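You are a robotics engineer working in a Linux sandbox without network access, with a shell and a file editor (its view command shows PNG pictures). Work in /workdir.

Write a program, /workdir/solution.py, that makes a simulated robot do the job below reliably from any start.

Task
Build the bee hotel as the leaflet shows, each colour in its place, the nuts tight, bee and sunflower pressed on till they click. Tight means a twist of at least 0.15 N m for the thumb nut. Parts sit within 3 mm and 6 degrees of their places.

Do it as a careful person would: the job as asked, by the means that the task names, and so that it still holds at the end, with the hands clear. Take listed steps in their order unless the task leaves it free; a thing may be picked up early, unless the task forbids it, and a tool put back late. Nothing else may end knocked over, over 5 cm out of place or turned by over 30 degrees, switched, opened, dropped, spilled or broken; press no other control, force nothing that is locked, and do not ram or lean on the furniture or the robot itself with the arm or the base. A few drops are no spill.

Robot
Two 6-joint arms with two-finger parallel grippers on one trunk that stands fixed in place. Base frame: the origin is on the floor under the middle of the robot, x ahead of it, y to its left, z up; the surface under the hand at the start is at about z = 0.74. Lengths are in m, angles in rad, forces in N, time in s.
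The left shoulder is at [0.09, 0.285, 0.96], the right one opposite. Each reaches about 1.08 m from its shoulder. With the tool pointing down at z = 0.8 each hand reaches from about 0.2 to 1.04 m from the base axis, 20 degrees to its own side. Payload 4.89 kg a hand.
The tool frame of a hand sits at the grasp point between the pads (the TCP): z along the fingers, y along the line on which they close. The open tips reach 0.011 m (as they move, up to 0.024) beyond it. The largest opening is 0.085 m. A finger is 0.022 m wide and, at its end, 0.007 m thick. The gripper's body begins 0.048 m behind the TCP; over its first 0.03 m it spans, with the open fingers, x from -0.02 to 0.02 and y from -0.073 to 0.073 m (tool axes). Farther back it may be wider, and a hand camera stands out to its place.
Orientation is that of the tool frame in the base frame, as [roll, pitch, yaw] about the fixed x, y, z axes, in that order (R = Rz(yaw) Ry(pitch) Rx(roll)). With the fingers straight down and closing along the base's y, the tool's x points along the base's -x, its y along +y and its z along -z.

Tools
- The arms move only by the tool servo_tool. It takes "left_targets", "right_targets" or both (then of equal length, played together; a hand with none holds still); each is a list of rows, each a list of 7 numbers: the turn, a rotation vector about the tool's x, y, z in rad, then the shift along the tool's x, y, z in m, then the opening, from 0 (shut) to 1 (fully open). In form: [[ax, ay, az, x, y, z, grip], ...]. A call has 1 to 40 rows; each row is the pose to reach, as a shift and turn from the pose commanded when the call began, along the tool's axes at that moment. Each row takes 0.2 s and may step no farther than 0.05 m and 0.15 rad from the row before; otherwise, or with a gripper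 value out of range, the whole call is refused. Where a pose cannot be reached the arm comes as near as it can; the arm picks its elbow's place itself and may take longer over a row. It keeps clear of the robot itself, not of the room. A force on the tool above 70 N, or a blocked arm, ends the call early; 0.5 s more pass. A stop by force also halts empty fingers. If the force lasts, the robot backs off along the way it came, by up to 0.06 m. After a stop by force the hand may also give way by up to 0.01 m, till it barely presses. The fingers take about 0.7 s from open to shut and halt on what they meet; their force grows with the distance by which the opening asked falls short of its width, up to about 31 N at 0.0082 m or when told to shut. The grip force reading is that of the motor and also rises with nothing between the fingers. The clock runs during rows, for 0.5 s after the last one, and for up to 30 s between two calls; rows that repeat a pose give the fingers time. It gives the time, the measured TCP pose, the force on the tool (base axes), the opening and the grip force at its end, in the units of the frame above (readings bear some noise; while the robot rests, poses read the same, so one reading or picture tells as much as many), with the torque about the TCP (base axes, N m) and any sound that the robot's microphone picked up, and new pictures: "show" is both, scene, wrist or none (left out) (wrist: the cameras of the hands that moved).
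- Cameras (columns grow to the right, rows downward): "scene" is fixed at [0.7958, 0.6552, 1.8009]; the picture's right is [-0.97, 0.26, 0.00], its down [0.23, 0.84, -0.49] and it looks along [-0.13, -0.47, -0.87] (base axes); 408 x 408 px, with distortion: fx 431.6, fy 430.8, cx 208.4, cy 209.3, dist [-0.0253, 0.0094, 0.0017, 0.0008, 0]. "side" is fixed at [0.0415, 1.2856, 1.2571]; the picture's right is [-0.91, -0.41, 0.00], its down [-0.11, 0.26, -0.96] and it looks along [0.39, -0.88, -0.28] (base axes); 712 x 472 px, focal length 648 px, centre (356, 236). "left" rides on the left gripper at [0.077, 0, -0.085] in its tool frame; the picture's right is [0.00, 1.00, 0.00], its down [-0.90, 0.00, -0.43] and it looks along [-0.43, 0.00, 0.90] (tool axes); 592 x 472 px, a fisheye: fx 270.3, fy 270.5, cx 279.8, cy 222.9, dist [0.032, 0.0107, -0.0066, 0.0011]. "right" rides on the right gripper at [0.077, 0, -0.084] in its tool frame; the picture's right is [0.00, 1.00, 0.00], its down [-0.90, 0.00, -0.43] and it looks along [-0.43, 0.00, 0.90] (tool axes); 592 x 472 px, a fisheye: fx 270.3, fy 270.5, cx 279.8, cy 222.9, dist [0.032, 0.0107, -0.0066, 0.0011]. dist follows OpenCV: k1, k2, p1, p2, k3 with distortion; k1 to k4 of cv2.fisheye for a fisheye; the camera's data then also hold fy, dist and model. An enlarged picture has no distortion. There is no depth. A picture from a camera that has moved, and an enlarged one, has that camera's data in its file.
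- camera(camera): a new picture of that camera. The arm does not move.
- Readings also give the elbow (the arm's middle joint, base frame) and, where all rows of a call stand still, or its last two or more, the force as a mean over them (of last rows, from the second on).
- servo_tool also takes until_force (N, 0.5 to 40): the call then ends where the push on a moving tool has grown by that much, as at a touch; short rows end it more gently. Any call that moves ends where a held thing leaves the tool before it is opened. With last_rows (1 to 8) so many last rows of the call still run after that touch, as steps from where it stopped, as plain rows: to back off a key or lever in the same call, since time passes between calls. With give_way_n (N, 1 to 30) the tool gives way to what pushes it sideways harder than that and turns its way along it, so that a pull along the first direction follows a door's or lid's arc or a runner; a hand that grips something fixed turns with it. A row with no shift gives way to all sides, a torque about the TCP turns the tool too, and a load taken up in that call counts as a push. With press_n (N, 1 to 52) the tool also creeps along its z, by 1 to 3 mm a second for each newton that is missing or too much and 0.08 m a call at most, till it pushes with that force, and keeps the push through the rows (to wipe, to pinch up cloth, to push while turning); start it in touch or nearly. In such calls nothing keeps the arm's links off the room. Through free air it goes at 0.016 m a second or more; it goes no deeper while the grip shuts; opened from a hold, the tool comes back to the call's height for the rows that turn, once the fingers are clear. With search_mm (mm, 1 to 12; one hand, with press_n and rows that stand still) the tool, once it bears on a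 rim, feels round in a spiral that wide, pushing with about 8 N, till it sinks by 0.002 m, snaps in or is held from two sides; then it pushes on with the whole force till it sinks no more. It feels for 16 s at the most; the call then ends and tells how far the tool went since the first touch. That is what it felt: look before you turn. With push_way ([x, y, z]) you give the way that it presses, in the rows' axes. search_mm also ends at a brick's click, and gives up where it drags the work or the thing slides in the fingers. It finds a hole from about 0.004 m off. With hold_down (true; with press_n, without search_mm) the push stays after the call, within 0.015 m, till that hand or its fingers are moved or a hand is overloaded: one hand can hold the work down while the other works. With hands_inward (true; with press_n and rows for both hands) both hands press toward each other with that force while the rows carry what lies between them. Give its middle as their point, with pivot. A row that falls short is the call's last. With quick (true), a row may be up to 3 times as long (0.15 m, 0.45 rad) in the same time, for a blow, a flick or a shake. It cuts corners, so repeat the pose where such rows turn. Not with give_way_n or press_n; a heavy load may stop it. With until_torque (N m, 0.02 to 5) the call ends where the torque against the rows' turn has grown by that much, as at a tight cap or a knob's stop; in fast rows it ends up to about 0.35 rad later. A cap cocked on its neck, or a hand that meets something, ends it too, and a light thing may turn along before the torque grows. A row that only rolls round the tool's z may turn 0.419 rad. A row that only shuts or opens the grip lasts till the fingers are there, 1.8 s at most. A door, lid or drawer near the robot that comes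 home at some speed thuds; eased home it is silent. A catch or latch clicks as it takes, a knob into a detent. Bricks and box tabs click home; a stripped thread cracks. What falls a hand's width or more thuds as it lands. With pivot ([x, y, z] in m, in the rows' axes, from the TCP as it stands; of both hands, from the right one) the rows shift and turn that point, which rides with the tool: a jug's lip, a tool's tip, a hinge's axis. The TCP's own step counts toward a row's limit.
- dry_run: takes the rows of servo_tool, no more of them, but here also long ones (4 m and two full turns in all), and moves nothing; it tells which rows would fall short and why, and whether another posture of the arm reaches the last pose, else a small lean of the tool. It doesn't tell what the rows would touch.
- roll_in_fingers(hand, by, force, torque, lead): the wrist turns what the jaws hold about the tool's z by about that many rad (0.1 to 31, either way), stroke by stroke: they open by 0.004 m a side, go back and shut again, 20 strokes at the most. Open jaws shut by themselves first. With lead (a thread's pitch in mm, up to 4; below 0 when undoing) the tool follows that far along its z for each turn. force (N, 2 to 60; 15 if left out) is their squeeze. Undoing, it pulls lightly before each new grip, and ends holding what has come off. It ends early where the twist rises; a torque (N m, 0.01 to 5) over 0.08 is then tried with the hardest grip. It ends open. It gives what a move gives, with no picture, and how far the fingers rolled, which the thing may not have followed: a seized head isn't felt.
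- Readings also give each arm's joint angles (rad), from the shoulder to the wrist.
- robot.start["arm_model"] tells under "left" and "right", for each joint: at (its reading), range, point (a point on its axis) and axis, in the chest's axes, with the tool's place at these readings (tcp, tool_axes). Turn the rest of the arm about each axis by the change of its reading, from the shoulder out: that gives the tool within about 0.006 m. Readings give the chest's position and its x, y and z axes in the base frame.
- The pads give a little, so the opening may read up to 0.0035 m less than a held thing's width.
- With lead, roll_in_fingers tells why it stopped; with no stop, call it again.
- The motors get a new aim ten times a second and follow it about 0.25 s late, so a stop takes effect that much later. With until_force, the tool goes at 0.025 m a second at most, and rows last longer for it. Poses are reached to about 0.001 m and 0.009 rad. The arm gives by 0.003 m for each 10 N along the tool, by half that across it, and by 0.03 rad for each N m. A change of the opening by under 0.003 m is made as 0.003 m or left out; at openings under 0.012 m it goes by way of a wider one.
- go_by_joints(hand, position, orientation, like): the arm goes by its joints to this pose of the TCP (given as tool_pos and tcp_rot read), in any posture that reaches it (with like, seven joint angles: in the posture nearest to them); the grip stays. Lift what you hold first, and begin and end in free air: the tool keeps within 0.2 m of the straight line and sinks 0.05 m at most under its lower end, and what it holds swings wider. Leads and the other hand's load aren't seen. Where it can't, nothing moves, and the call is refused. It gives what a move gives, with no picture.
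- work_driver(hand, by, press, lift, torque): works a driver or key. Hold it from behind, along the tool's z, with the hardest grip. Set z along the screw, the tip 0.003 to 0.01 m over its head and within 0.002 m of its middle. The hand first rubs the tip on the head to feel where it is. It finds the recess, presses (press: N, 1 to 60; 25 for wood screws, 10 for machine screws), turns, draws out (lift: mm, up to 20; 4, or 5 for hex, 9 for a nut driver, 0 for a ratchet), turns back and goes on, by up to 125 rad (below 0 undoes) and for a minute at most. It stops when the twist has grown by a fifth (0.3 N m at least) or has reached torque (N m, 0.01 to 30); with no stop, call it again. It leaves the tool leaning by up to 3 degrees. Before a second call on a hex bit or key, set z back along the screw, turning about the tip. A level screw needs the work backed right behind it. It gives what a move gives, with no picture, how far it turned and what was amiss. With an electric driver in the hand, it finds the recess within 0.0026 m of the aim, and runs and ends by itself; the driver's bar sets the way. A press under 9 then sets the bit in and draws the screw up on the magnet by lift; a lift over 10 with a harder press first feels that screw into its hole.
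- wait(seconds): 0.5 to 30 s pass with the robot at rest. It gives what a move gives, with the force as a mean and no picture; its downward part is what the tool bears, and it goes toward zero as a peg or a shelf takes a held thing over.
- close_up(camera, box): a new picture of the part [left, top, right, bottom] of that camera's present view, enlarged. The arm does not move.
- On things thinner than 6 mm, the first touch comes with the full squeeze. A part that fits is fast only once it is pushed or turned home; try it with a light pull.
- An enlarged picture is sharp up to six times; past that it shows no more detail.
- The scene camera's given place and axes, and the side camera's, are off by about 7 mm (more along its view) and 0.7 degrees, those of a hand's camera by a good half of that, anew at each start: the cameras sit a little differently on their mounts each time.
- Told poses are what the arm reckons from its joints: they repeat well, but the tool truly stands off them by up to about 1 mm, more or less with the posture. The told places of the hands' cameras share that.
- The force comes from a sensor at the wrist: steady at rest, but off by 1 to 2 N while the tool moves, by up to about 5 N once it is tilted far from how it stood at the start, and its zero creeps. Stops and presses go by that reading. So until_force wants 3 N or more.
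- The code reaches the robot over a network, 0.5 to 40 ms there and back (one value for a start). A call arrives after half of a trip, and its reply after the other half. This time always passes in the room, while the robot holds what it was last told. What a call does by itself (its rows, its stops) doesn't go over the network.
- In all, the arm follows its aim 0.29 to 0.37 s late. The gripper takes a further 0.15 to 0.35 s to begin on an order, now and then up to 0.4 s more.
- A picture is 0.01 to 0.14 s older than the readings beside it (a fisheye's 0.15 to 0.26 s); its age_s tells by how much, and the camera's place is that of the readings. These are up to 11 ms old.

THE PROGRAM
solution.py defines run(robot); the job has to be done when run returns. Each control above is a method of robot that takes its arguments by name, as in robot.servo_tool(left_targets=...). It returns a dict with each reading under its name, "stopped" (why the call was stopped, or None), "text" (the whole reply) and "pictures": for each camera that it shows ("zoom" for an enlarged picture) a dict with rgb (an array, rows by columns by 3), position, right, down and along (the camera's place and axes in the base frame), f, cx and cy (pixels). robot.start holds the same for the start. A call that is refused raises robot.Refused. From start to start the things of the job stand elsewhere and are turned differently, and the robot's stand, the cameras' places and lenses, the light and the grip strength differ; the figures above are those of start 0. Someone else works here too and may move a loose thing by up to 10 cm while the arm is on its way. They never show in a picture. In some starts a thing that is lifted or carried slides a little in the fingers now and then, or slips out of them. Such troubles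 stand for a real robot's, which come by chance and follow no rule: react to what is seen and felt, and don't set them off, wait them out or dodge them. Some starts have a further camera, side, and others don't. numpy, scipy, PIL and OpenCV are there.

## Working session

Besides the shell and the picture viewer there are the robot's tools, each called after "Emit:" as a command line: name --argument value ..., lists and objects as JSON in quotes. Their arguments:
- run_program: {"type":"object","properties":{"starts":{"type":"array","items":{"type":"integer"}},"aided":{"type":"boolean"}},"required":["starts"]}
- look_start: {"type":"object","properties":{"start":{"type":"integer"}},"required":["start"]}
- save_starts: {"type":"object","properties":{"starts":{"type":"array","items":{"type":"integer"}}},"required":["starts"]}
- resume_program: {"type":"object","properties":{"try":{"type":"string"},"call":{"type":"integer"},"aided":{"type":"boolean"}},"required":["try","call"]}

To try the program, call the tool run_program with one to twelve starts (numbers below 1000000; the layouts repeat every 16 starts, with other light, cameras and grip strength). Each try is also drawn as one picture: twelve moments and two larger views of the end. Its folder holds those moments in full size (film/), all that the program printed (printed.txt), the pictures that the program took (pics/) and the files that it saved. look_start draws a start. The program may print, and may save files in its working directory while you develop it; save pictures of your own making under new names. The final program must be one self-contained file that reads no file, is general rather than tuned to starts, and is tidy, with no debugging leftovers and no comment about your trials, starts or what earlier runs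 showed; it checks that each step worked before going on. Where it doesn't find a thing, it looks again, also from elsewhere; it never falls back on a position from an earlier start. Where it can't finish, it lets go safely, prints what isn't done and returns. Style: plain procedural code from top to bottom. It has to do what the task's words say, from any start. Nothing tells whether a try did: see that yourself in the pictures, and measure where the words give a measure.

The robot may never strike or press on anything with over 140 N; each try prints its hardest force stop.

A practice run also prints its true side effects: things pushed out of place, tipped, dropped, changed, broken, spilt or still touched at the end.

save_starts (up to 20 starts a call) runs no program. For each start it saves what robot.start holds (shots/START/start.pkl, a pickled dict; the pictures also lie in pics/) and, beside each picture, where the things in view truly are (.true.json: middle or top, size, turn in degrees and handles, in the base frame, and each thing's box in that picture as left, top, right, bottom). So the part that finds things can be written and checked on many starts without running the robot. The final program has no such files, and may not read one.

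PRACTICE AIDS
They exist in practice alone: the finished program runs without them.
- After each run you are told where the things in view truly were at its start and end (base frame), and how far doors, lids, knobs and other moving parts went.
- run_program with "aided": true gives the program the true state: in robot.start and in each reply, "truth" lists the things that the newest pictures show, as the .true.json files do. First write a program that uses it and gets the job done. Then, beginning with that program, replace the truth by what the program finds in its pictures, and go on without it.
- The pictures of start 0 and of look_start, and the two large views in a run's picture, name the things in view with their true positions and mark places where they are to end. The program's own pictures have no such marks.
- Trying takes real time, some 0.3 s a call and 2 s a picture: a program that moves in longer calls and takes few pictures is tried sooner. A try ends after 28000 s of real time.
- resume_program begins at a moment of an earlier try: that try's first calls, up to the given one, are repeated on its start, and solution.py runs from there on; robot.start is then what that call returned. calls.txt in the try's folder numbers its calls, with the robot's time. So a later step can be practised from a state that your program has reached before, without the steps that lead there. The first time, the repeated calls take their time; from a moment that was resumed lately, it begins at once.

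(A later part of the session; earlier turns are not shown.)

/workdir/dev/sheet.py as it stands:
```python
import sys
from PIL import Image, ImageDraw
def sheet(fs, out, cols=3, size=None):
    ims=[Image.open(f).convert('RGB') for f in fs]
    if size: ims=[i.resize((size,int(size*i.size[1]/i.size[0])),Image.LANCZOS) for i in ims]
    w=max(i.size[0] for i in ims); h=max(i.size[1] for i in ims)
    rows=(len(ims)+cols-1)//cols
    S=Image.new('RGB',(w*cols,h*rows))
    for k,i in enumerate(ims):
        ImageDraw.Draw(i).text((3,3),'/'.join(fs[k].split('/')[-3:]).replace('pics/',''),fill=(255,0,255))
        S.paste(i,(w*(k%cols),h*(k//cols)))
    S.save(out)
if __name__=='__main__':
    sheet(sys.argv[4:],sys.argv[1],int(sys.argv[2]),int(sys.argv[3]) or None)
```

Emit:
run_program --starts '[0,1,2,3,4,5,6,7]'

```text
start 0: the program ran to its end; ended at 9 s after 7 calls; force stops 0; side effects: none; picture: runs/004_start0/film.png
truly, at the start (base frame, m): hexagon back board middle [0.478, -0.015, 0.785], turned 99.0 degrees; brown bamboo cane middle [0.801, 0.171, 0.767], turned 94.0 degrees; beige bamboo cane middle [0.724, 0.496, 0.767], turned 24.0 degrees; green bamboo cane middle [0.839, 0.285, 0.767], turned -66.0 degrees; beige bamboo cane middle [0.705, 0.413, 0.767], turned 133.0 degrees; green bamboo cane middle [0.452, 0.12, 0.767], turned -70.0 degrees; beige bamboo cane middle [0.739, -0.07, 0.767], turned -67.0 degrees; green bamboo cane middle [0.647, 0.432, 0.767], turned 101.0 degrees; yellow wall slat middle [0.616, 0.15, 0.781], turned -90.0 degrees; yellow wall slat middle [0.658, 0.15, 0.781], turned -90.0 degrees; yellow wall slat middle [0.7, 0.15, 0.781], turned -90.0 degrees; white wall slat middle [0.598, -0.182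, 0.781], turned -95.0 degrees; white wall slat middle [0.639, -0.185, 0.781], turned -95.0 degrees; white wall slat middle [0.681, -0.188, 0.781], turned -95.0 degrees; hexagon rim middle [0.889, -0.457, 0.747], turned -28.0 degrees; thumb nut middle [0.806, 0.11, 0.747], turned -76.0 degrees
truly, at the end (base frame, m): hexagon back board middle [0.478, -0.015, 0.785], turned 99.0 degrees; brown bamboo cane middle [0.801, 0.171, 0.767], turned 94.0 degrees; beige bamboo cane middle [0.724, 0.496, 0.767], turned 24.0 degrees; green bamboo cane middle [0.839, 0.285, 0.767], turned -66.0 degrees; beige bamboo cane middle [0.705, 0.413, 0.767], turned 133.0 degrees; green bamboo cane middle [0.452, 0.12, 0.767], turned -70.0 degrees; beige bamboo cane middle [0.739, -0.07, 0.767], turned -67.0 degrees; green bamboo cane middle [0.647, 0.432, 0.767], turned 101.0 degrees; yellow wall slat middle [0.616, 0.15, 0.781], turned -90.0 degrees; yellow wall slat middle [0.658, 0.15, 0.781], turned -90.0 degrees; yellow wall slat middle [0.7, 0.15, 0.781], turned -90.0 degrees; white wall slat middle [0.598, -0.182, 0.781], turned -95.0 degrees; white wall slat middle [0.639, -0.185, 0.781], turned -95.0 degrees; white wall slat middle [0.681, -0.188, 0.781], turned -95.0 degrees; hexagon rim middle [0.889, -0.457, 0.747], turned -28.0 degrees; thumb nut middle [0.806, 0.11, 0.747], turned -76.0 degrees

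start 1: the program ran to its end; ended at 8 s after 7 calls; force stops 0; side effects: none; picture: runs/004_start1/film.png
truly, at the start (base frame, m): hexagon back board middle [0.736, -0.084, 0.785], turned -108.0 degrees; brown bamboo cane middle [0.847, 0.102, 0.767], turned -25.0 degrees; beige bamboo cane middle [0.951, 0.268, 0.767], turned 29.0 degrees; green bamboo cane middle [0.807, 0.231, 0.767], turned -48.0 degrees; beige bamboo cane middle [0.724, 0.289, 0.767], turned -85.0 degrees; green bamboo cane middle [0.587, 0.101, 0.767], turned 112.0 degrees; beige bamboo cane middle [0.85, 0.279, 0.767], turned 94.0 degrees; green bamboo cane middle [0.788, 0.373, 0.767], turned 150.0 degrees; yellow wall slat middle [0.682, 0.11, 0.781], turned -90.0 degrees; yellow wall slat middle [0.724, 0.11, 0.781], turned -90.0 degrees; yellow wall slat middle [0.766, 0.11, 0.781], turned -90.0 degrees; white wall slat middle [0.719, -0.324, 0.781], turned -67.0 degrees; white wall slat middle [0.758, -0.308, 0.781], turned -67.0 degrees; white wall slat middle [0.797, -0.292, 0.781], turned -67.0 degrees; hexagon rim middle [0.909, -0.552, 0.747], turned 90.0 degrees; thumb nut middle [0.624, 0.251, 0.747], turned 99.0 degrees
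truly, at the end (base frame, m): hexagon back board middle [0.736, -0.084, 0.785], turned -108.0 degrees; brown bamboo cane middle [0.847, 0.102, 0.767], turned -25.0 degrees; beige bamboo cane middle [0.951, 0.268, 0.767], turned 29.0 degrees; green bamboo cane middle [0.807, 0.231, 0.767], turned -48.0 degrees; beige bamboo cane middle [0.724, 0.289, 0.767], turned -85.0 degrees; green bamboo cane middle [0.587, 0.101, 0.767], turned 112.0 degrees; beige bamboo cane middle [0.85, 0.279, 0.767], turned 94.0 degrees; green bamboo cane middle [0.788, 0.373, 0.767], turned 150.0 degrees; yellow wall slat middle [0.682, 0.11, 0.781], turned -90.0 degrees; yellow wall slat middle [0.724, 0.11, 0.781], turned -90.0 degrees; yellow wall slat middle [0.766, 0.11, 0.781], turned -90.0 degrees; white wall slat middle [0.719, -0.324, 0.781], turned -67.0 degrees; white wall slat middle [0.758, -0.308, 0.781], turned -67.0 degrees; white wall slat middle [0.797, -0.292, 0.781], turned -67.0 degrees; hexagon rim middle [0.909, -0.552, 0.747], turned 90.0 degrees; thumb nut middle [0.624, 0.251, 0.747], turned 99.0 degrees

start 2: the program ran to its end; ended at 8 s after 7 calls; force stops 0; side effects: none; picture: runs/004_start2/film.png
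truly, at the start (base frame, m): hexagon back board middle [0.627, -0.027, 0.785], turned 100.0 degrees; brown bamboo cane middle [0.758, 0.373, 0.767], turned 111.0 degrees; beige bamboo cane middle [0.856, 0.001, 0.767], turned -165.0 degrees; green bamboo cane middle [0.702, 0.364, 0.767], turned 78.0 degrees; beige bamboo cane middle [0.608, 0.141, 0.767], turned -85.0 degrees; green bamboo cane middle [0.671, 0.315, 0.767], turned -152.0 degrees; beige bamboo cane middle [0.868, 0.301, 0.767], turned 166.0 degrees; green bamboo cane middle [1.02, 0.231, 0.767], turned 73.0 degrees; yellow wall slat middle [0.726, 0.21, 0.781], turned -124.0 degrees; yellow wall slat middle [0.761, 0.186, 0.781], turned -124.0 degrees; yellow wall slat middle [0.795, 0.162, 0.781], turned -124.0 degrees; white wall slat middle [0.802, -0.2, 0.781], turned -88.0 degrees; white wall slat middle [0.844, -0.198, 0.781], turned -88.0 degrees; white wall slat middle [0.886, -0.197, 0.781], turned -88.0 degrees; hexagon rim middle [0.94, -0.418, 0.747], turned -24.0 degrees; thumb nut middle [0.929, 0.237, 0.747], turned 71.0 degrees
truly, at the end (base frame, m): hexagon back board middle [0.627, -0.027, 0.785], turned 100.0 degrees; brown bamboo cane middle [0.758, 0.373, 0.767], turned 111.0 degrees; beige bamboo cane middle [0.856, 0.001, 0.767], turned -165.0 degrees; green bamboo cane middle [0.702, 0.364, 0.767], turned 78.0 degrees; beige bamboo cane middle [0.608, 0.141, 0.767], turned -85.0 degrees; green bamboo cane middle [0.671, 0.315, 0.767], turned -152.0 degrees; beige bamboo cane middle [0.868, 0.301, 0.767], turned 166.0 degrees; green bamboo cane middle [1.02, 0.231, 0.767], turned 73.0 degrees; yellow wall slat middle [0.726, 0.21, 0.781], turned -124.0 degrees;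 yellow wall slat middle [0.761, 0.186, 0.781], turned -124.0 degrees; yellow wall slat middle [0.795, 0.162, 0.781], turned -124.0 degrees; white wall slat middle [0.802, -0.2, 0.781], turned -88.0 degrees; white wall slat middle [0.844, -0.198, 0.781], turned -88.0 degrees; white wall slat middle [0.886, -0.197, 0.781], turned -88.0 degrees; hexagon rim middle [0.94, -0.418, 0.747], turned -24.0 degrees; thumb nut middle [0.929, 0.237, 0.747], turned 71.0 degrees

start 3: the program ran to its end; ended at 9 s after 7 calls; force stops 0; side effects: none; picture: runs/004_start3/film.png
truly, at the start (base frame, m): hexagon back board middle [0.542, -0.041, 0.785], turned 85.0 degrees; brown bamboo cane middle [0.673, 0.319, 0.767], turned -123.0 degrees; beige bamboo cane middle [0.645, 0.392, 0.767], turned -27.0 degrees; green bamboo cane middle [0.923, 0.225, 0.767], turned 161.0 degrees; beige bamboo cane middle [0.591, 0.113, 0.767], turned -25.0 degrees; green bamboo cane middle [0.577, 0.188, 0.767], turned -180.0 degrees; beige bamboo cane middle [0.44, 0.403, 0.767], turned -5.0 degrees; green bamboo cane middle [0.83, 0.374, 0.767], turned -25.0 degrees; yellow wall slat middle [0.667, 0.171, 0.781], turned -94.0 degrees; yellow wall slat middle [0.709, 0.168, 0.781], turned -94.0 degrees; yellow wall slat middle [0.751, 0.165, 0.781], turned -94.0 degrees; white wall slat middle [0.744, -0.135, 0.781], turned -76.0 degrees; white wall slat middle [0.785, -0.125, 0.781], turned -76.0 degrees; white wall slat middle [0.825, -0.114, 0.781], turned -76.0 degrees; hexagon rim middle [0.685, -0.447, 0.747], turned 6.0 degrees; thumb nut middle [0.808, 0.05, 0.747], turned 179.0 degrees
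truly, at the end (base frame, m): hexagon back board middle [0.542, -0.041, 0.785], turned 85.0 degrees; brown bamboo cane middle [0.673, 0.319, 0.767], turned -123.0 degrees; beige bamboo cane middle [0.645, 0.392, 0.767], turned -27.0 degrees; green bamboo cane middle [0.923, 0.225, 0.767], turned 161.0 degrees; beige bamboo cane middle [0.591, 0.113, 0.767], turned -25.0 degrees; green bamboo cane middle [0.577, 0.188, 0.767], turned -180.0 degrees; beige bamboo cane middle [0.44, 0.403, 0.767], turned -5.0 degrees; green bamboo cane middle [0.83, 0.374, 0.767], turned -25.0 degrees; yellow wall slat middle [0.667, 0.171, 0.781], turned -94.0 degrees; yellow wall slat middle [0.709, 0.168, 0.781], turned -94.0 degrees; yellow wall slat middle [0.751, 0.165, 0.781], turned -94.0 degrees; white wall slat middle [0.744, -0.135, 0.781], turned -76.0 degrees; white wall slat middle [0.785, -0.125, 0.781], turned -76.0 degrees; white wall slat middle [0.825, -0.114, 0.781], turned -76.0 degrees; hexagon rim middle [0.685, -0.447, 0.747], turned 6.0 degrees; thumb nut middle [0.808, 0.05, 0.747], turned 179.0 degrees

start 4: the program ran to its end; ended at 9 s after 7 calls; force stops 0; side effects: none; picture: runs/004_start4/film.png
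truly, at the start (base frame, m): hexagon back board middle [0.727, -0.211, 0.785], turned -97.0 degrees; brown bamboo cane middle [0.971, 0.182, 0.767], turned 155.0 degrees; beige bamboo cane middle [0.95, 0.049, 0.767], turned 178.0 degrees; green bamboo cane middle [0.882, -0.083, 0.767], turned 17.0 degrees; beige bamboo cane middle [0.637, 0.182, 0.767], turned 79.0 degrees; green bamboo cane middle [0.554, 0.016, 0.767], turned 138.0 degrees; beige bamboo cane middle [0.915, 0.097, 0.767], turned -22.0 degrees; green bamboo cane middle [0.824, 0.157, 0.767], turned 4.0 degrees; yellow wall slat middle [0.677, -0.002, 0.781], turned -78.0 degrees; yellow wall slat middle [0.718, 0.007, 0.781], turned -78.0 degrees; yellow wall slat middle [0.759, 0.016, 0.781], turned -78.0 degrees; white wall slat middle [0.621, -0.389, 0.781], turned -105.0 degrees; white wall slat middle [0.662, -0.4, 0.781], turned -105.0 degrees; white wall slat middle [0.703, -0.411, 0.781], turned -105.0 degrees; hexagon rim middle [0.871, -0.652, 0.747], turned -43.0 degrees; thumb nut middle [0.582, 0.139, 0.747], turned -22.0 degrees
truly, at the end (base frame, m): hexagon back board middle [0.727, -0.211, 0.785], turned -97.0 degrees; brown bamboo cane middle [0.971, 0.182, 0.767], turned 155.0 degrees; beige bamboo cane middle [0.95, 0.049, 0.767], turned 178.0 degrees; green bamboo cane middle [0.882, -0.083, 0.767], turned 17.0 degrees; beige bamboo cane middle [0.637, 0.182, 0.767], turned 79.0 degrees; green bamboo cane middle [0.554, 0.016, 0.767], turned 138.0 degrees; beige bamboo cane middle [0.915, 0.097, 0.767], turned -22.0 degrees; green bamboo cane middle [0.824, 0.157, 0.767], turned 4.0 degrees; yellow wall slat middle [0.677, -0.002, 0.781], turned -78.0 degrees; yellow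 wall slat middle [0.718, 0.007, 0.781], turned -78.0 degrees; yellow wall slat middle [0.759, 0.016, 0.781], turned -78.0 degrees; white wall slat middle [0.621, -0.389, 0.781], turned -105.0 degrees; white wall slat middle [0.662, -0.4, 0.781], turned -105.0 degrees; white wall slat middle [0.703, -0.411, 0.781], turned -105.0 degrees; hexagon rim middle [0.871, -0.652, 0.747], turned -43.0 degrees; thumb nut middle [0.582, 0.139, 0.747], turned -22.0 degrees

start 5: the program ran to its end; ended at 8 s after 7 calls; force stops 0; side effects: none; picture: runs/004_start5/film.png
truly, at the start (base frame, m): hexagon back board middle [0.779, -0.143, 0.785], turned -4.0 degrees; brown bamboo cane middle [0.777, 0.418, 0.767], turned 108.0 degrees; beige bamboo cane middle [0.618, 0.204, 0.767], turned -45.0 degrees; green bamboo cane middle [0.607, -0.042, 0.767], turned 104.0 degrees; beige bamboo cane middle [0.542, 0.066, 0.767], turned 50.0 degrees; green bamboo cane middle [0.732, 0.29, 0.767], turned -80.0 degrees; beige bamboo cane middle [0.497, 0.255, 0.767], turned -3.0 degrees; green bamboo cane middle [0.81, 0.166, 0.767], turned 19.0 degrees; yellow wall slat middle [0.621, 0.097, 0.781], turned -114.0 degrees; yellow wall slat middle [0.659, 0.079, 0.781], turned -114.0 degrees; yellow wall slat middle [0.697, 0.062, 0.781], turned -114.0 degrees; white wall slat middle [0.604, -0.358, 0.781], turned -69.0 degrees; white wall slat middle [0.643, -0.343, 0.781], turned -69.0 degrees; white wall slat middle [0.682, -0.327, 0.781], turned -69.0 degrees; hexagon rim middle [0.644, -0.601, 0.747], turned 156.0 degrees; thumb nut middle [0.644, -0.132, 0.747], turned -157.0 degrees
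truly, at the end (base frame, m): hexagon back board middle [0.779, -0.143, 0.785], turned -4.0 degrees; brown bamboo cane middle [0.777, 0.418, 0.767], turned 108.0 degrees; beige bamboo cane middle [0.618, 0.204, 0.767], turned -45.0 degrees; green bamboo cane middle [0.607, -0.042, 0.767], turned 104.0 degrees; beige bamboo cane middle [0.542, 0.066, 0.767], turned 50.0 degrees; green bamboo cane middle [0.732, 0.29, 0.767], turned -80.0 degrees; beige bamboo cane middle [0.497, 0.255, 0.767], turned -3.0 degrees; green bamboo cane middle [0.81, 0.166, 0.767], turned 19.0 degrees; yellow wall slat middle [0.621, 0.097, 0.781], turned -114.0 degrees; yellow wall slat middle [0.659, 0.079, 0.781], turned -114.0 degrees; yellow wall slat middle [0.697, 0.062, 0.781], turned -114.0 degrees; white wall slat middle [0.604, -0.358, 0.781], turned -69.0 degrees; white wall slat middle [0.643, -0.343, 0.781], turned -69.0 degrees; white wall slat middle [0.682, -0.327, 0.781], turned -69.0 degrees; hexagon rim middle [0.644, -0.601, 0.747], turned 156.0 degrees; thumb nut middle [0.644, -0.132, 0.747], turned -157.0 degrees

start 6: the program ran to its end; ended at 8 s after 7 calls; force stops 0; side effects: none; picture: runs/004_start6/film.png
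truly, at the start (base frame, m): hexagon back board middle [0.733, -0.132, 0.785], turned -88.0 degrees; brown bamboo cane middle [0.933, 0.114, 0.767], turned -89.0 degrees; beige bamboo cane middle [0.738, 0.402, 0.767], turned -152.0 degrees; green bamboo cane middle [0.568, 0.251, 0.767], turned -5.0 degrees; beige bamboo cane middle [0.84, 0.118, 0.767], turned 14.0 degrees; green bamboo cane middle [0.536, -0.008, 0.767], turned -124.0 degrees; beige bamboo cane middle [0.734, 0.265, 0.767], turned 36.0 degrees; green bamboo cane middle [0.609, 0.052, 0.767], turned -36.0 degrees; yellow wall slat middle [0.667, 0.096, 0.781], turned -93.0 degrees; yellow wall slat middle [0.709, 0.094, 0.781], turned -93.0 degrees; yellow wall slat middle [0.751, 0.091, 0.781], turned -93.0 degrees; white wall slat middle [0.629, -0.366, 0.781], turned -88.0 degrees; white wall slat middle [0.671, -0.364, 0.781], turned -88.0 degrees; white wall slat middle [0.713, -0.363, 0.781], turned -88.0 degrees; hexagon rim middle [0.586, -0.575, 0.747], turned -36.0 degrees; thumb nut middle [0.492, 0.123, 0.747], turned -100.0 degrees
truly, at the end (base frame, m): hexagon back board middle [0.733, -0.132, 0.785], turned -88.0 degrees; brown bamboo cane middle [0.933, 0.114, 0.767], turned -89.0 degrees; beige bamboo cane middle [0.738, 0.402, 0.767], turned -152.0 degrees; green bamboo cane middle [0.568, 0.251, 0.767], turned -5.0 degrees; beige bamboo cane middle [0.84, 0.118, 0.767], turned 14.0 degrees; green bamboo cane middle [0.536, -0.008, 0.767], turned -124.0 degrees; beige bamboo cane middle [0.734, 0.265, 0.767], turned 36.0 degrees; green bamboo cane middle [0.609, 0.052, 0.767], turned -36.0 degrees; yellow wall slat middle [0.667, 0.096, 0.781], turned -93.0 degrees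; yellow wall slat middle [0.709, 0.094, 0.781], turned -93.0 degrees; yellow wall slat middle [0.751, 0.091, 0.781], turned -93.0 degrees; white wall slat middle [0.629, -0.366, 0.781], turned -88.0 degrees; white wall slat middle [0.671, -0.364, 0.781], turned -88.0 degrees; white wall slat middle [0.713, -0.363, 0.781], turned -88.0 degrees; hexagon rim middle [0.586, -0.575, 0.747], turned -36.0 degrees; thumb nut middle [0.492, 0.123, 0.747], turned -100.0 degrees

start 7: the program ran to its end; ended at 9 s after 7 calls; force stops 0; side effects: none; picture: runs/004_start7/film.png
truly, at the start (base frame, m): hexagon back board middle [0.831, -0.141, 0.785], turned -90.0 degrees; brown bamboo cane middle [0.598, -0.057, 0.767], turned 79.0 degrees; beige bamboo cane middle [0.748, 0.143, 0.767], turned 174.0 degrees; green bamboo cane middle [0.596, -0.001, 0.767], turned -168.0 degrees; beige bamboo cane middle [0.872, 0.15, 0.767], turned 82.0 degrees; green bamboo cane middle [0.879, 0.051, 0.767], turned -121.0 degrees; beige bamboo cane middle [0.655, 0.287, 0.767], turned 119.0 degrees; green bamboo cane middle [0.596, 0.275, 0.767], turned 53.0 degrees; yellow wall slat middle [0.736, 0.019, 0.781], turned -77.0 degrees; yellow wall slat middle [0.777, 0.028, 0.781], turned -77.0 degrees; yellow wall slat middle [0.818, 0.038, 0.781], turned -77.0 degrees; white wall slat middle [0.827, -0.345, 0.781], turned -82.0 degrees; white wall slat middle [0.868, -0.339, 0.781], turned -82.0 degrees; white wall slat middle [0.91, -0.333, 0.781], turned -82.0 degrees; hexagon rim middle [0.707, -0.52, 0.747], turned 79.0 degrees; thumb nut middle [0.918, 0.101, 0.747], turned 175.0 degrees
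truly, at the end (base frame, m): hexagon back board middle [0.831, -0.141, 0.785], turned -90.0 degrees; brown bamboo cane middle [0.598, -0.057, 0.767], turned 79.0 degrees; beige bamboo cane middle [0.748, 0.143, 0.767], turned 174.0 degrees; green bamboo cane middle [0.596, -0.001, 0.767], turned -168.0 degrees; beige bamboo cane middle [0.872, 0.15, 0.767], turned 82.0 degrees; green bamboo cane middle [0.879, 0.051, 0.767], turned -121.0 degrees; beige bamboo cane middle [0.655, 0.287, 0.767], turned 119.0 degrees; green bamboo cane middle [0.596, 0.275, 0.767], turned 53.0 degrees; yellow wall slat middle [0.736, 0.019, 0.781], turned -77.0 degrees; yellow wall slat middle [0.777, 0.028, 0.781], turned -77.0 degrees; yellow wall slat middle [0.818, 0.038, 0.781], turned -77.0 degrees; white wall slat middle [0.827, -0.345, 0.781], turned -82.0 degrees; white wall slat middle [0.868, -0.339, 0.781], turned -82.0 degrees; white wall slat middle [0.91, -0.333, 0.781], turned -82.0 degrees; hexagon rim middle [0.707, -0.52, 0.747], turned 79.0 degrees; thumb nut middle [0.918, 0.101, 0.747], turned 175.0 degrees
```

Emit:
run_program --starts '[8,9,10,11,12,13,14,15]'

```text
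start 8: the program ran to its end; ended at 8 s after 7 calls; force stops 0; side effects: none; picture: runs/005_start8/film.png
truly, at the start (base frame, m): hexagon back board middle [0.782, -0.069, 0.785], turned -93.0 degrees; brown bamboo cane middle [0.818, 0.228, 0.767], turned 136.0 degrees; beige bamboo cane middle [0.986, 0.187, 0.767], turned 103.0 degrees; green bamboo cane middle [0.786, 0.408, 0.767], turned -122.0 degrees; beige bamboo cane middle [0.735, 0.506, 0.767], turned 73.0 degrees; green bamboo cane middle [0.767, 0.333, 0.767], turned -144.0 degrees; beige bamboo cane middle [0.572, 0.252, 0.767], turned -16.0 degrees; green bamboo cane middle [0.77, 0.253, 0.767], turned 69.0 degrees; yellow wall slat middle [0.674, 0.168, 0.781], turned -93.0 degrees; yellow wall slat middle [0.716, 0.165, 0.781], turned -93.0 degrees; yellow wall slat middle [0.758, 0.163, 0.781], turned -93.0 degrees; white wall slat middle [0.569, -0.226, 0.781], turned -92.0 degrees; white wall slat middle [0.611, -0.227, 0.781], turned -92.0 degrees; white wall slat middle [0.653, -0.228, 0.781], turned -92.0 degrees; hexagon rim middle [0.616, -0.423, 0.747], turned -59.0 degrees; thumb nut middle [0.536, 0.087, 0.747], turned -79.0 degrees
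truly, at the end (base frame, m): hexagon back board middle [0.782, -0.069, 0.785], turned -93.0 degrees; brown bamboo cane middle [0.818, 0.228, 0.767], turned 136.0 degrees; beige bamboo cane middle [0.986, 0.187, 0.767], turned 103.0 degrees; green bamboo cane middle [0.786, 0.408, 0.767], turned -122.0 degrees; beige bamboo cane middle [0.735, 0.506, 0.767], turned 73.0 degrees; green bamboo cane middle [0.767, 0.333, 0.767], turned -144.0 degrees; beige bamboo cane middle [0.572, 0.252, 0.767], turned -16.0 degrees; green bamboo cane middle [0.77, 0.253, 0.767], turned 69.0 degrees; yellow wall slat middle [0.674, 0.168, 0.781], turned -93.0 degrees; yellow wall slat middle [0.716, 0.165, 0.781], turned -93.0 degrees; yellow wall slat middle [0.758, 0.163, 0.781], turned -93.0 degrees; white wall slat middle [0.569, -0.226, 0.781], turned -92.0 degrees; white wall slat middle [0.611, -0.227, 0.781], turned -92.0 degrees; white wall slat middle [0.653, -0.228, 0.781], turned -92.0 degrees; hexagon rim middle [0.616, -0.423, 0.747], turned -59.0 degrees; thumb nut middle [0.536, 0.087, 0.747], turned -79.0 degrees

start 9: the program ran to its end; ended at 9 s after 7 calls; force stops 0; side effects: none; picture: runs/005_start9/film.png
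truly, at the start (base frame, m): hexagon back board middle [0.725, -0.151, 0.785], turned 115.0 degrees; brown bamboo cane middle [0.454, 0.02, 0.767], turned 77.0 degrees; beige bamboo cane middle [0.726, 0.371, 0.767], turned 167.0 degrees; green bamboo cane middle [0.517, 0.185, 0.767], turned -157.0 degrees; beige bamboo cane middle [0.969, 0.187, 0.767], turned -165.0 degrees; green bamboo cane middle [0.424, 0.231, 0.767], turned 158.0 degrees; beige bamboo cane middle [0.775, 0.396, 0.767], turned -152.0 degrees; green bamboo cane middle [0.53, 0.123, 0.767], turned -119.0 degrees; yellow wall slat middle [0.602, 0.065, 0.781], turned -76.0 degrees; yellow wall slat middle [0.642, 0.075, 0.781], turned -76.0 degrees; yellow wall slat middle [0.683, 0.086, 0.781], turned -76.0 degrees; white wall slat middle [0.577, -0.342, 0.781], turned -97.0 degrees; white wall slat middle [0.618, -0.347, 0.781], turned -97.0 degrees; white wall slat middle [0.66, -0.352, 0.781], turned -97.0 degrees; hexagon rim middle [0.624, -0.54, 0.747], turned -123.0 degrees; thumb nut middle [0.536, -0.162, 0.747], turned 149.0 degrees
truly, at the end (base frame, m): hexagon back board middle [0.725, -0.151, 0.785], turned 115.0 degrees; brown bamboo cane middle [0.454, 0.02, 0.767], turned 77.0 degrees; beige bamboo cane middle [0.726, 0.371, 0.767], turned 167.0 degrees; green bamboo cane middle [0.517, 0.185, 0.767], turned -157.0 degrees; beige bamboo cane middle [0.969, 0.187, 0.767], turned -165.0 degrees; green bamboo cane middle [0.424, 0.231, 0.767], turned 158.0 degrees; beige bamboo cane middle [0.775, 0.396, 0.767], turned -152.0 degrees; green bamboo cane middle [0.53, 0.123, 0.767], turned -119.0 degrees; yellow wall slat middle [0.602, 0.065, 0.781], turned -76.0 degrees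; yellow wall slat middle [0.642, 0.075, 0.781], turned -76.0 degrees; yellow wall slat middle [0.683, 0.086, 0.781], turned -76.0 degrees; white wall slat middle [0.577, -0.342, 0.781], turned -97.0 degrees; white wall slat middle [0.618, -0.347, 0.781], turned -97.0 degrees; white wall slat middle [0.66, -0.352, 0.781], turned -97.0 degrees; hexagon rim middle [0.624, -0.54, 0.747], turned -123.0 degrees; thumb nut middle [0.536, -0.162, 0.747], turned 149.0 degrees

start 10: the program ran to its end; ended at 9 s after 6 calls; force stops 0; side effects: none; picture: runs/005_start10/film.png
truly, at the start (base frame, m): hexagon back board middle [0.751, -0.045, 0.785], turned -90.0 degrees; brown bamboo cane middle [0.85, 0.327, 0.767], turned 92.0 degrees; beige bamboo cane middle [0.732, 0.152, 0.767], turned 3.0 degrees; green bamboo cane middle [0.694, 0.309, 0.767], turned 45.0 degrees; beige bamboo cane middle [0.78, 0.36, 0.767], turned -81.0 degrees; green bamboo cane middle [0.792, 0.158, 0.767], turned -179.0 degrees; beige bamboo cane middle [0.833, 0.148, 0.767], turned 83.0 degrees; green bamboo cane middle [0.839, 0.442, 0.767], turned 167.0 degrees; yellow wall slat middle [0.562, 0.143, 0.781], turned -82.0 degrees; yellow wall slat middle [0.603, 0.148, 0.781], turned -82.0 degrees; yellow wall slat middle [0.645, 0.154, 0.781], turned -82.0 degrees; white wall slat middle [0.667, -0.223, 0.781], turned -107.0 degrees; white wall slat middle [0.707, -0.235, 0.781], turned -107.0 degrees; white wall slat middle [0.747, -0.247, 0.781], turned -107.0 degrees; hexagon rim middle [0.74, -0.449, 0.747], turned -86.0 degrees; thumb nut middle [0.896, -0.077, 0.747], turned -146.0 degrees
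truly, at the end (base frame, m): hexagon back board middle [0.751, -0.045, 0.785], turned -90.0 degrees; brown bamboo cane middle [0.85, 0.327, 0.767], turned 92.0 degrees; beige bamboo cane middle [0.732, 0.152, 0.767], turned 3.0 degrees; green bamboo cane middle [0.694, 0.309, 0.767], turned 45.0 degrees; beige bamboo cane middle [0.78, 0.36, 0.767], turned -81.0 degrees; green bamboo cane middle [0.792, 0.158, 0.767], turned -179.0 degrees; beige bamboo cane middle [0.833, 0.148, 0.767], turned 83.0 degrees; green bamboo cane middle [0.839, 0.442, 0.767], turned 167.0 degrees; yellow wall slat middle [0.562, 0.143, 0.781], turned -82.0 degrees; yellow wall slat middle [0.603, 0.148, 0.781], turned -82.0 degrees; yellow wall slat middle [0.645, 0.154, 0.781], turned -82.0 degrees; white wall slat middle [0.667, -0.223, 0.781], turned -107.0 degrees; white wall slat middle [0.707, -0.235, 0.781], turned -107.0 degrees; white wall slat middle [0.747, -0.247, 0.781], turned -107.0 degrees; hexagon rim middle [0.74, -0.449, 0.747], turned -86.0 degrees; thumb nut middle [0.896, -0.077, 0.747], turned -146.0 degrees

start 11: the program ran to its end; ended at 8 s after 7 calls; force stops 0; side effects: none; picture: runs/005_start11/film.png
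truly, at the start (base frame, m): hexagon back board middle [0.734, -0.152, 0.785], turned 75.0 degrees; brown bamboo cane middle [0.687, 0.011, 0.767], turned 9.0 degrees; beige bamboo cane middle [0.831, 0.285, 0.767], turned 86.0 degrees; green bamboo cane middle [0.955, 0.062, 0.767], turned 29.0 degrees; beige bamboo cane middle [0.752, 0.275, 0.767], turned -94.0 degrees; green bamboo cane middle [1.05, 0.102, 0.767], turned -149.0 degrees; beige bamboo cane middle [0.57, 0.125, 0.767], turned -129.0 degrees; green bamboo cane middle [0.609, 0.228, 0.767], turned -15.0 degrees; yellow wall slat middle [0.759, 0.068, 0.781], turned -89.0 degrees; yellow wall slat middle [0.801, 0.069, 0.781], turned -89.0 degrees; yellow wall slat middle [0.843, 0.07, 0.781], turned -89.0 degrees; white wall slat middle [0.74, -0.329, 0.781], turned -90.0 degrees; white wall slat middle [0.782, -0.329, 0.781], turned -90.0 degrees; white wall slat middle [0.824, -0.329, 0.781], turned -90.0 degrees; hexagon rim middle [0.928, -0.527, 0.747], turned -26.0 degrees; thumb nut middle [0.892, -0.316, 0.747], turned 179.0 degrees
truly, at the end (base frame, m): hexagon back board middle [0.734, -0.152, 0.785], turned 75.0 degrees; brown bamboo cane middle [0.687, 0.011, 0.767], turned 9.0 degrees; beige bamboo cane middle [0.831, 0.285, 0.767], turned 86.0 degrees; green bamboo cane middle [0.955, 0.062, 0.767], turned 29.0 degrees; beige bamboo cane middle [0.752, 0.275, 0.767], turned -94.0 degrees; green bamboo cane middle [1.05, 0.102, 0.767], turned -149.0 degrees; beige bamboo cane middle [0.57, 0.125, 0.767], turned -129.0 degrees; green bamboo cane middle [0.609, 0.228, 0.767], turned -15.0 degrees; yellow wall slat middle [0.759, 0.068, 0.781], turned -89.0 degrees; yellow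 wall slat middle [0.801, 0.069, 0.781], turned -89.0 degrees; yellow wall slat middle [0.843, 0.07, 0.781], turned -89.0 degrees; white wall slat middle [0.74, -0.329, 0.781], turned -90.0 degrees; white wall slat middle [0.782, -0.329, 0.781], turned -90.0 degrees; white wall slat middle [0.824, -0.329, 0.781], turned -90.0 degrees; hexagon rim middle [0.928, -0.527, 0.747], turned -26.0 degrees; thumb nut middle [0.892, -0.316, 0.747], turned 179.0 degrees

start 12: the program ran to its end; ended at 9 s after 5 calls; force stops 0; side effects: none; picture: runs/005_start12/film.png
truly, at the start (base frame, m): hexagon back board middle [0.746, -0.093, 0.785], turned -15.0 degrees; brown bamboo cane middle [0.885, 0.055, 0.767], turned 81.0 degrees; beige bamboo cane middle [0.701, 0.298, 0.767], turned -173.0 degrees; green bamboo cane middle [0.485, 0.005, 0.767], turned 87.0 degrees; beige bamboo cane middle [0.755, 0.272, 0.767], turned -114.0 degrees; green bamboo cane middle [0.571, 0.165, 0.767], turned 41.0 degrees; beige bamboo cane middle [0.66, 0.252, 0.767], turned -34.0 degrees; green bamboo cane middle [0.655, 0.335, 0.767], turned -53.0 degrees; yellow wall slat middle [0.739, 0.155, 0.781], turned -101.0 degrees; yellow wall slat middle [0.781, 0.147, 0.781], turned -101.0 degrees; yellow wall slat middle [0.822, 0.138, 0.781], turned -101.0 degrees; white wall slat middle [0.647, -0.304, 0.781], turned -103.0 degrees; white wall slat middle [0.688, -0.313, 0.781], turned -103.0 degrees; white wall slat middle [0.729, -0.323, 0.781], turned -103.0 degrees; hexagon rim middle [0.831, -0.564, 0.747], turned -177.0 degrees; thumb nut middle [0.908, 0.251, 0.747], turned -167.0 degrees
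truly, at the end (base frame, m): hexagon back board middle [0.746, -0.093, 0.785], turned -15.0 degrees; brown bamboo cane middle [0.885, 0.055, 0.767], turned 81.0 degrees; beige bamboo cane middle [0.701, 0.298, 0.767], turned -173.0 degrees; green bamboo cane middle [0.485, 0.005, 0.767], turned 87.0 degrees; beige bamboo cane middle [0.755, 0.272, 0.767], turned -114.0 degrees; green bamboo cane middle [0.571, 0.165, 0.767], turned 41.0 degrees; beige bamboo cane middle [0.66, 0.252, 0.767], turned -34.0 degrees; green bamboo cane middle [0.655, 0.335, 0.767], turned -53.0 degrees; yellow wall slat middle [0.739, 0.155, 0.781], turned -101.0 degrees; yellow wall slat middle [0.781, 0.147, 0.781], turned -101.0 degrees; yellow wall slat middle [0.822, 0.138, 0.781], turned -101.0 degrees; white wall slat middle [0.647, -0.304, 0.781], turned -103.0 degrees; white wall slat middle [0.688, -0.313, 0.781], turned -103.0 degrees; white wall slat middle [0.729, -0.323, 0.781], turned -103.0 degrees; hexagon rim middle [0.831, -0.564, 0.747], turned -177.0 degrees; thumb nut middle [0.908, 0.251, 0.747], turned -167.0 degrees

start 13: the program ran to its end; ended at 8 s after 7 calls; force stops 0; side effects: none; picture: runs/005_start13/film.png
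truly, at the start (base frame, m): hexagon back board middle [0.843, -0.085, 0.785], turned 87.0 degrees; brown bamboo cane middle [0.817, 0.354, 0.767], turned -74.0 degrees; beige bamboo cane middle [0.613, -0.065, 0.767], turned -128.0 degrees; green bamboo cane middle [0.894, 0.202, 0.767], turned 44.0 degrees; beige bamboo cane middle [0.607, 0.166, 0.767], turned -20.0 degrees; green bamboo cane middle [0.722, 0.414, 0.767], turned -15.0 degrees; beige bamboo cane middle [0.85, 0.438, 0.767], turned -94.0 degrees; green bamboo cane middle [0.883, 0.311, 0.767], turned 69.0 degrees; yellow wall slat middle [0.713, 0.081, 0.781], turned -61.0 degrees; yellow wall slat middle [0.75, 0.102, 0.781], turned -61.0 degrees; yellow wall slat middle [0.786, 0.122, 0.781], turned -61.0 degrees; white wall slat middle [0.7, -0.242, 0.781], turned -110.0 degrees; white wall slat middle [0.74, -0.256, 0.781], turned -110.0 degrees; white wall slat middle [0.779, -0.27, 0.781], turned -110.0 degrees; hexagon rim middle [0.668, -0.481, 0.747], turned 30.0 degrees; thumb nut middle [1.003, 0.239, 0.747], turned -173.0 degrees
truly, at the end (base frame, m): hexagon back board middle [0.843, -0.085, 0.785], turned 87.0 degrees; brown bamboo cane middle [0.817, 0.354, 0.767], turned -74.0 degrees; beige bamboo cane middle [0.613, -0.065, 0.767], turned -128.0 degrees; green bamboo cane middle [0.894, 0.202, 0.767], turned 44.0 degrees; beige bamboo cane middle [0.607, 0.166, 0.767], turned -20.0 degrees; green bamboo cane middle [0.722, 0.414, 0.767], turned -15.0 degrees; beige bamboo cane middle [0.85, 0.438, 0.767], turned -94.0 degrees; green bamboo cane middle [0.883, 0.311, 0.767], turned 69.0 degrees; yellow wall slat middle [0.713, 0.081, 0.781], turned -61.0 degrees; yellow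 wall slat middle [0.75, 0.102, 0.781], turned -61.0 degrees; yellow wall slat middle [0.786, 0.122, 0.781], turned -61.0 degrees; white wall slat middle [0.7, -0.242, 0.781], turned -110.0 degrees; white wall slat middle [0.74, -0.256, 0.781], turned -110.0 degrees; white wall slat middle [0.779, -0.27, 0.781], turned -110.0 degrees; hexagon rim middle [0.668, -0.481, 0.747], turned 30.0 degrees; thumb nut middle [1.003, 0.239, 0.747], turned -173.0 degrees

start 14: the program ran to its end; ended at 8 s after 7 calls; force stops 0; side effects: none; picture: runs/005_start14/film.png
truly, at the start (base frame, m): hexagon back board middle [0.818, -0.165, 0.785], turned -79.0 degrees; brown bamboo cane middle [0.741, 0.26, 0.767], turned -4.0 degrees; beige bamboo cane middle [0.904, 0.213, 0.767], turned 107.0 degrees; green bamboo cane middle [0.569, 0.35, 0.767], turned -20.0 degrees; beige bamboo cane middle [0.645, 0.059, 0.767], turned -99.0 degrees; green bamboo cane middle [0.891, 0.094, 0.767], turned -61.0 degrees; beige bamboo cane middle [0.86, 0.003, 0.767], turned -88.0 degrees; green bamboo cane middle [0.624, -0.057, 0.767], turned -118.0 degrees; yellow wall slat middle [0.72, 0.084, 0.781], turned -90.0 degrees; yellow wall slat middle [0.762, 0.084, 0.781], turned -90.0 degrees; yellow wall slat middle [0.804, 0.084, 0.781], turned -90.0 degrees; white wall slat middle [0.776, -0.355, 0.781], turned -93.0 degrees; white wall slat middle [0.818, -0.357, 0.781], turned -93.0 degrees; white wall slat middle [0.86, -0.359, 0.781], turned -93.0 degrees; hexagon rim middle [0.782, -0.551, 0.747], turned 44.0 degrees; thumb nut middle [0.852, 0.186, 0.747], turned 91.0 degrees
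truly, at the end (base frame, m): hexagon back board middle [0.818, -0.165, 0.785], turned -79.0 degrees; brown bamboo cane middle [0.741, 0.26, 0.767], turned -4.0 degrees; beige bamboo cane middle [0.904, 0.213, 0.767], turned 107.0 degrees; green bamboo cane middle [0.569, 0.35, 0.767], turned -20.0 degrees; beige bamboo cane middle [0.645, 0.059, 0.767], turned -99.0 degrees; green bamboo cane middle [0.891, 0.094, 0.767], turned -61.0 degrees; beige bamboo cane middle [0.86, 0.003, 0.767], turned -88.0 degrees; green bamboo cane middle [0.624, -0.057, 0.767], turned -118.0 degrees; yellow wall slat middle [0.72, 0.084, 0.781], turned -90.0 degrees; yellow wall slat middle [0.762, 0.084, 0.781], turned -90.0 degrees; yellow wall slat middle [0.804, 0.084, 0.781], turned -90.0 degrees; white wall slat middle [0.776, -0.355, 0.781], turned -93.0 degrees; white wall slat middle [0.818, -0.357, 0.781], turned -93.0 degrees; white wall slat middle [0.86, -0.359, 0.781], turned -93.0 degrees; hexagon rim middle [0.782, -0.551, 0.747], turned 44.0 degrees; thumb nut middle [0.852, 0.186, 0.747], turned 91.0 degrees

start 15: the program ran to its end; ended at 9 s after 7 calls; force stops 0; side effects: none; picture: runs/005_start15/film.png
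truly, at the start (base frame, m): hexagon back board middle [0.662, -0.106, 0.785], turned -85.0 degrees; brown bamboo cane middle [0.945, 0.151, 0.767], turned -70.0 degrees; beige bamboo cane middle [0.774, 0.028, 0.767], turned -83.0 degrees; green bamboo cane middle [0.707, 0.207, 0.767], turned -8.0 degrees; beige bamboo cane middle [0.857, 0.319, 0.767], turned -70.0 degrees; green bamboo cane middle [0.849, 0.04, 0.767], turned -27.0 degrees; beige bamboo cane middle [0.558, 0.313, 0.767], turned 147.0 degrees; green bamboo cane middle [0.874, 0.161, 0.767], turned 27.0 degrees; yellow wall slat middle [0.616, 0.1, 0.781], turned -90.0 degrees; yellow wall slat middle [0.658, 0.1, 0.781], turned -90.0 degrees; yellow wall slat middle [0.7, 0.1, 0.781], turned -90.0 degrees; white wall slat middle [0.699, -0.3, 0.781], turned -90.0 degrees; white wall slat middle [0.741, -0.3, 0.781], turned -90.0 degrees; white wall slat middle [0.783, -0.3, 0.781], turned -90.0 degrees; hexagon rim middle [0.852, -0.472, 0.747], turned 90.0 degrees; thumb nut middle [0.49, 0.072, 0.747], turned 85.0 degrees
truly, at the end (base frame, m): hexagon back board middle [0.662, -0.106, 0.785], turned -85.0 degrees; brown bamboo cane middle [0.945, 0.151, 0.767], turned -70.0 degrees; beige bamboo cane middle [0.774, 0.028, 0.767], turned -83.0 degrees; green bamboo cane middle [0.707, 0.207, 0.767], turned -8.0 degrees; beige bamboo cane middle [0.857, 0.319, 0.767], turned -70.0 degrees; green bamboo cane middle [0.849, 0.04, 0.767], turned -27.0 degrees; beige bamboo cane middle [0.558, 0.313, 0.767], turned 147.0 degrees; green bamboo cane middle [0.874, 0.161, 0.767], turned 27.0 degrees; yellow wall slat middle [0.616, 0.1, 0.781], turned -90.0 degrees; yellow wall slat middle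 [0.658, 0.1, 0.781], turned -90.0 degrees; yellow wall slat middle [0.7, 0.1, 0.781], turned -90.0 degrees; white wall slat middle [0.699, -0.3, 0.781], turned -90.0 degrees; white wall slat middle [0.741, -0.3, 0.781], turned -90.0 degrees; white wall slat middle [0.783, -0.3, 0.781], turned -90.0 degrees; hexagon rim middle [0.852, -0.472, 0.747], turned 90.0 degrees; thumb nut middle [0.49, 0.072, 0.747], turned 85.0 degrees
```

```bash
cd /workdir; python3 dev/sheet.py pics/s.png 8 225 $(for s in 0 1 2 3 4 5 6 7; do ls runs/004_start$s/leaf?.png; done; for s in 8 9 10 11 12 13 14 15; do ls runs/005_start$s/leaf?.png; done)
```

```text
ls: cannot access 'runs/005_start12/leaf?.png': No such file or directory
```

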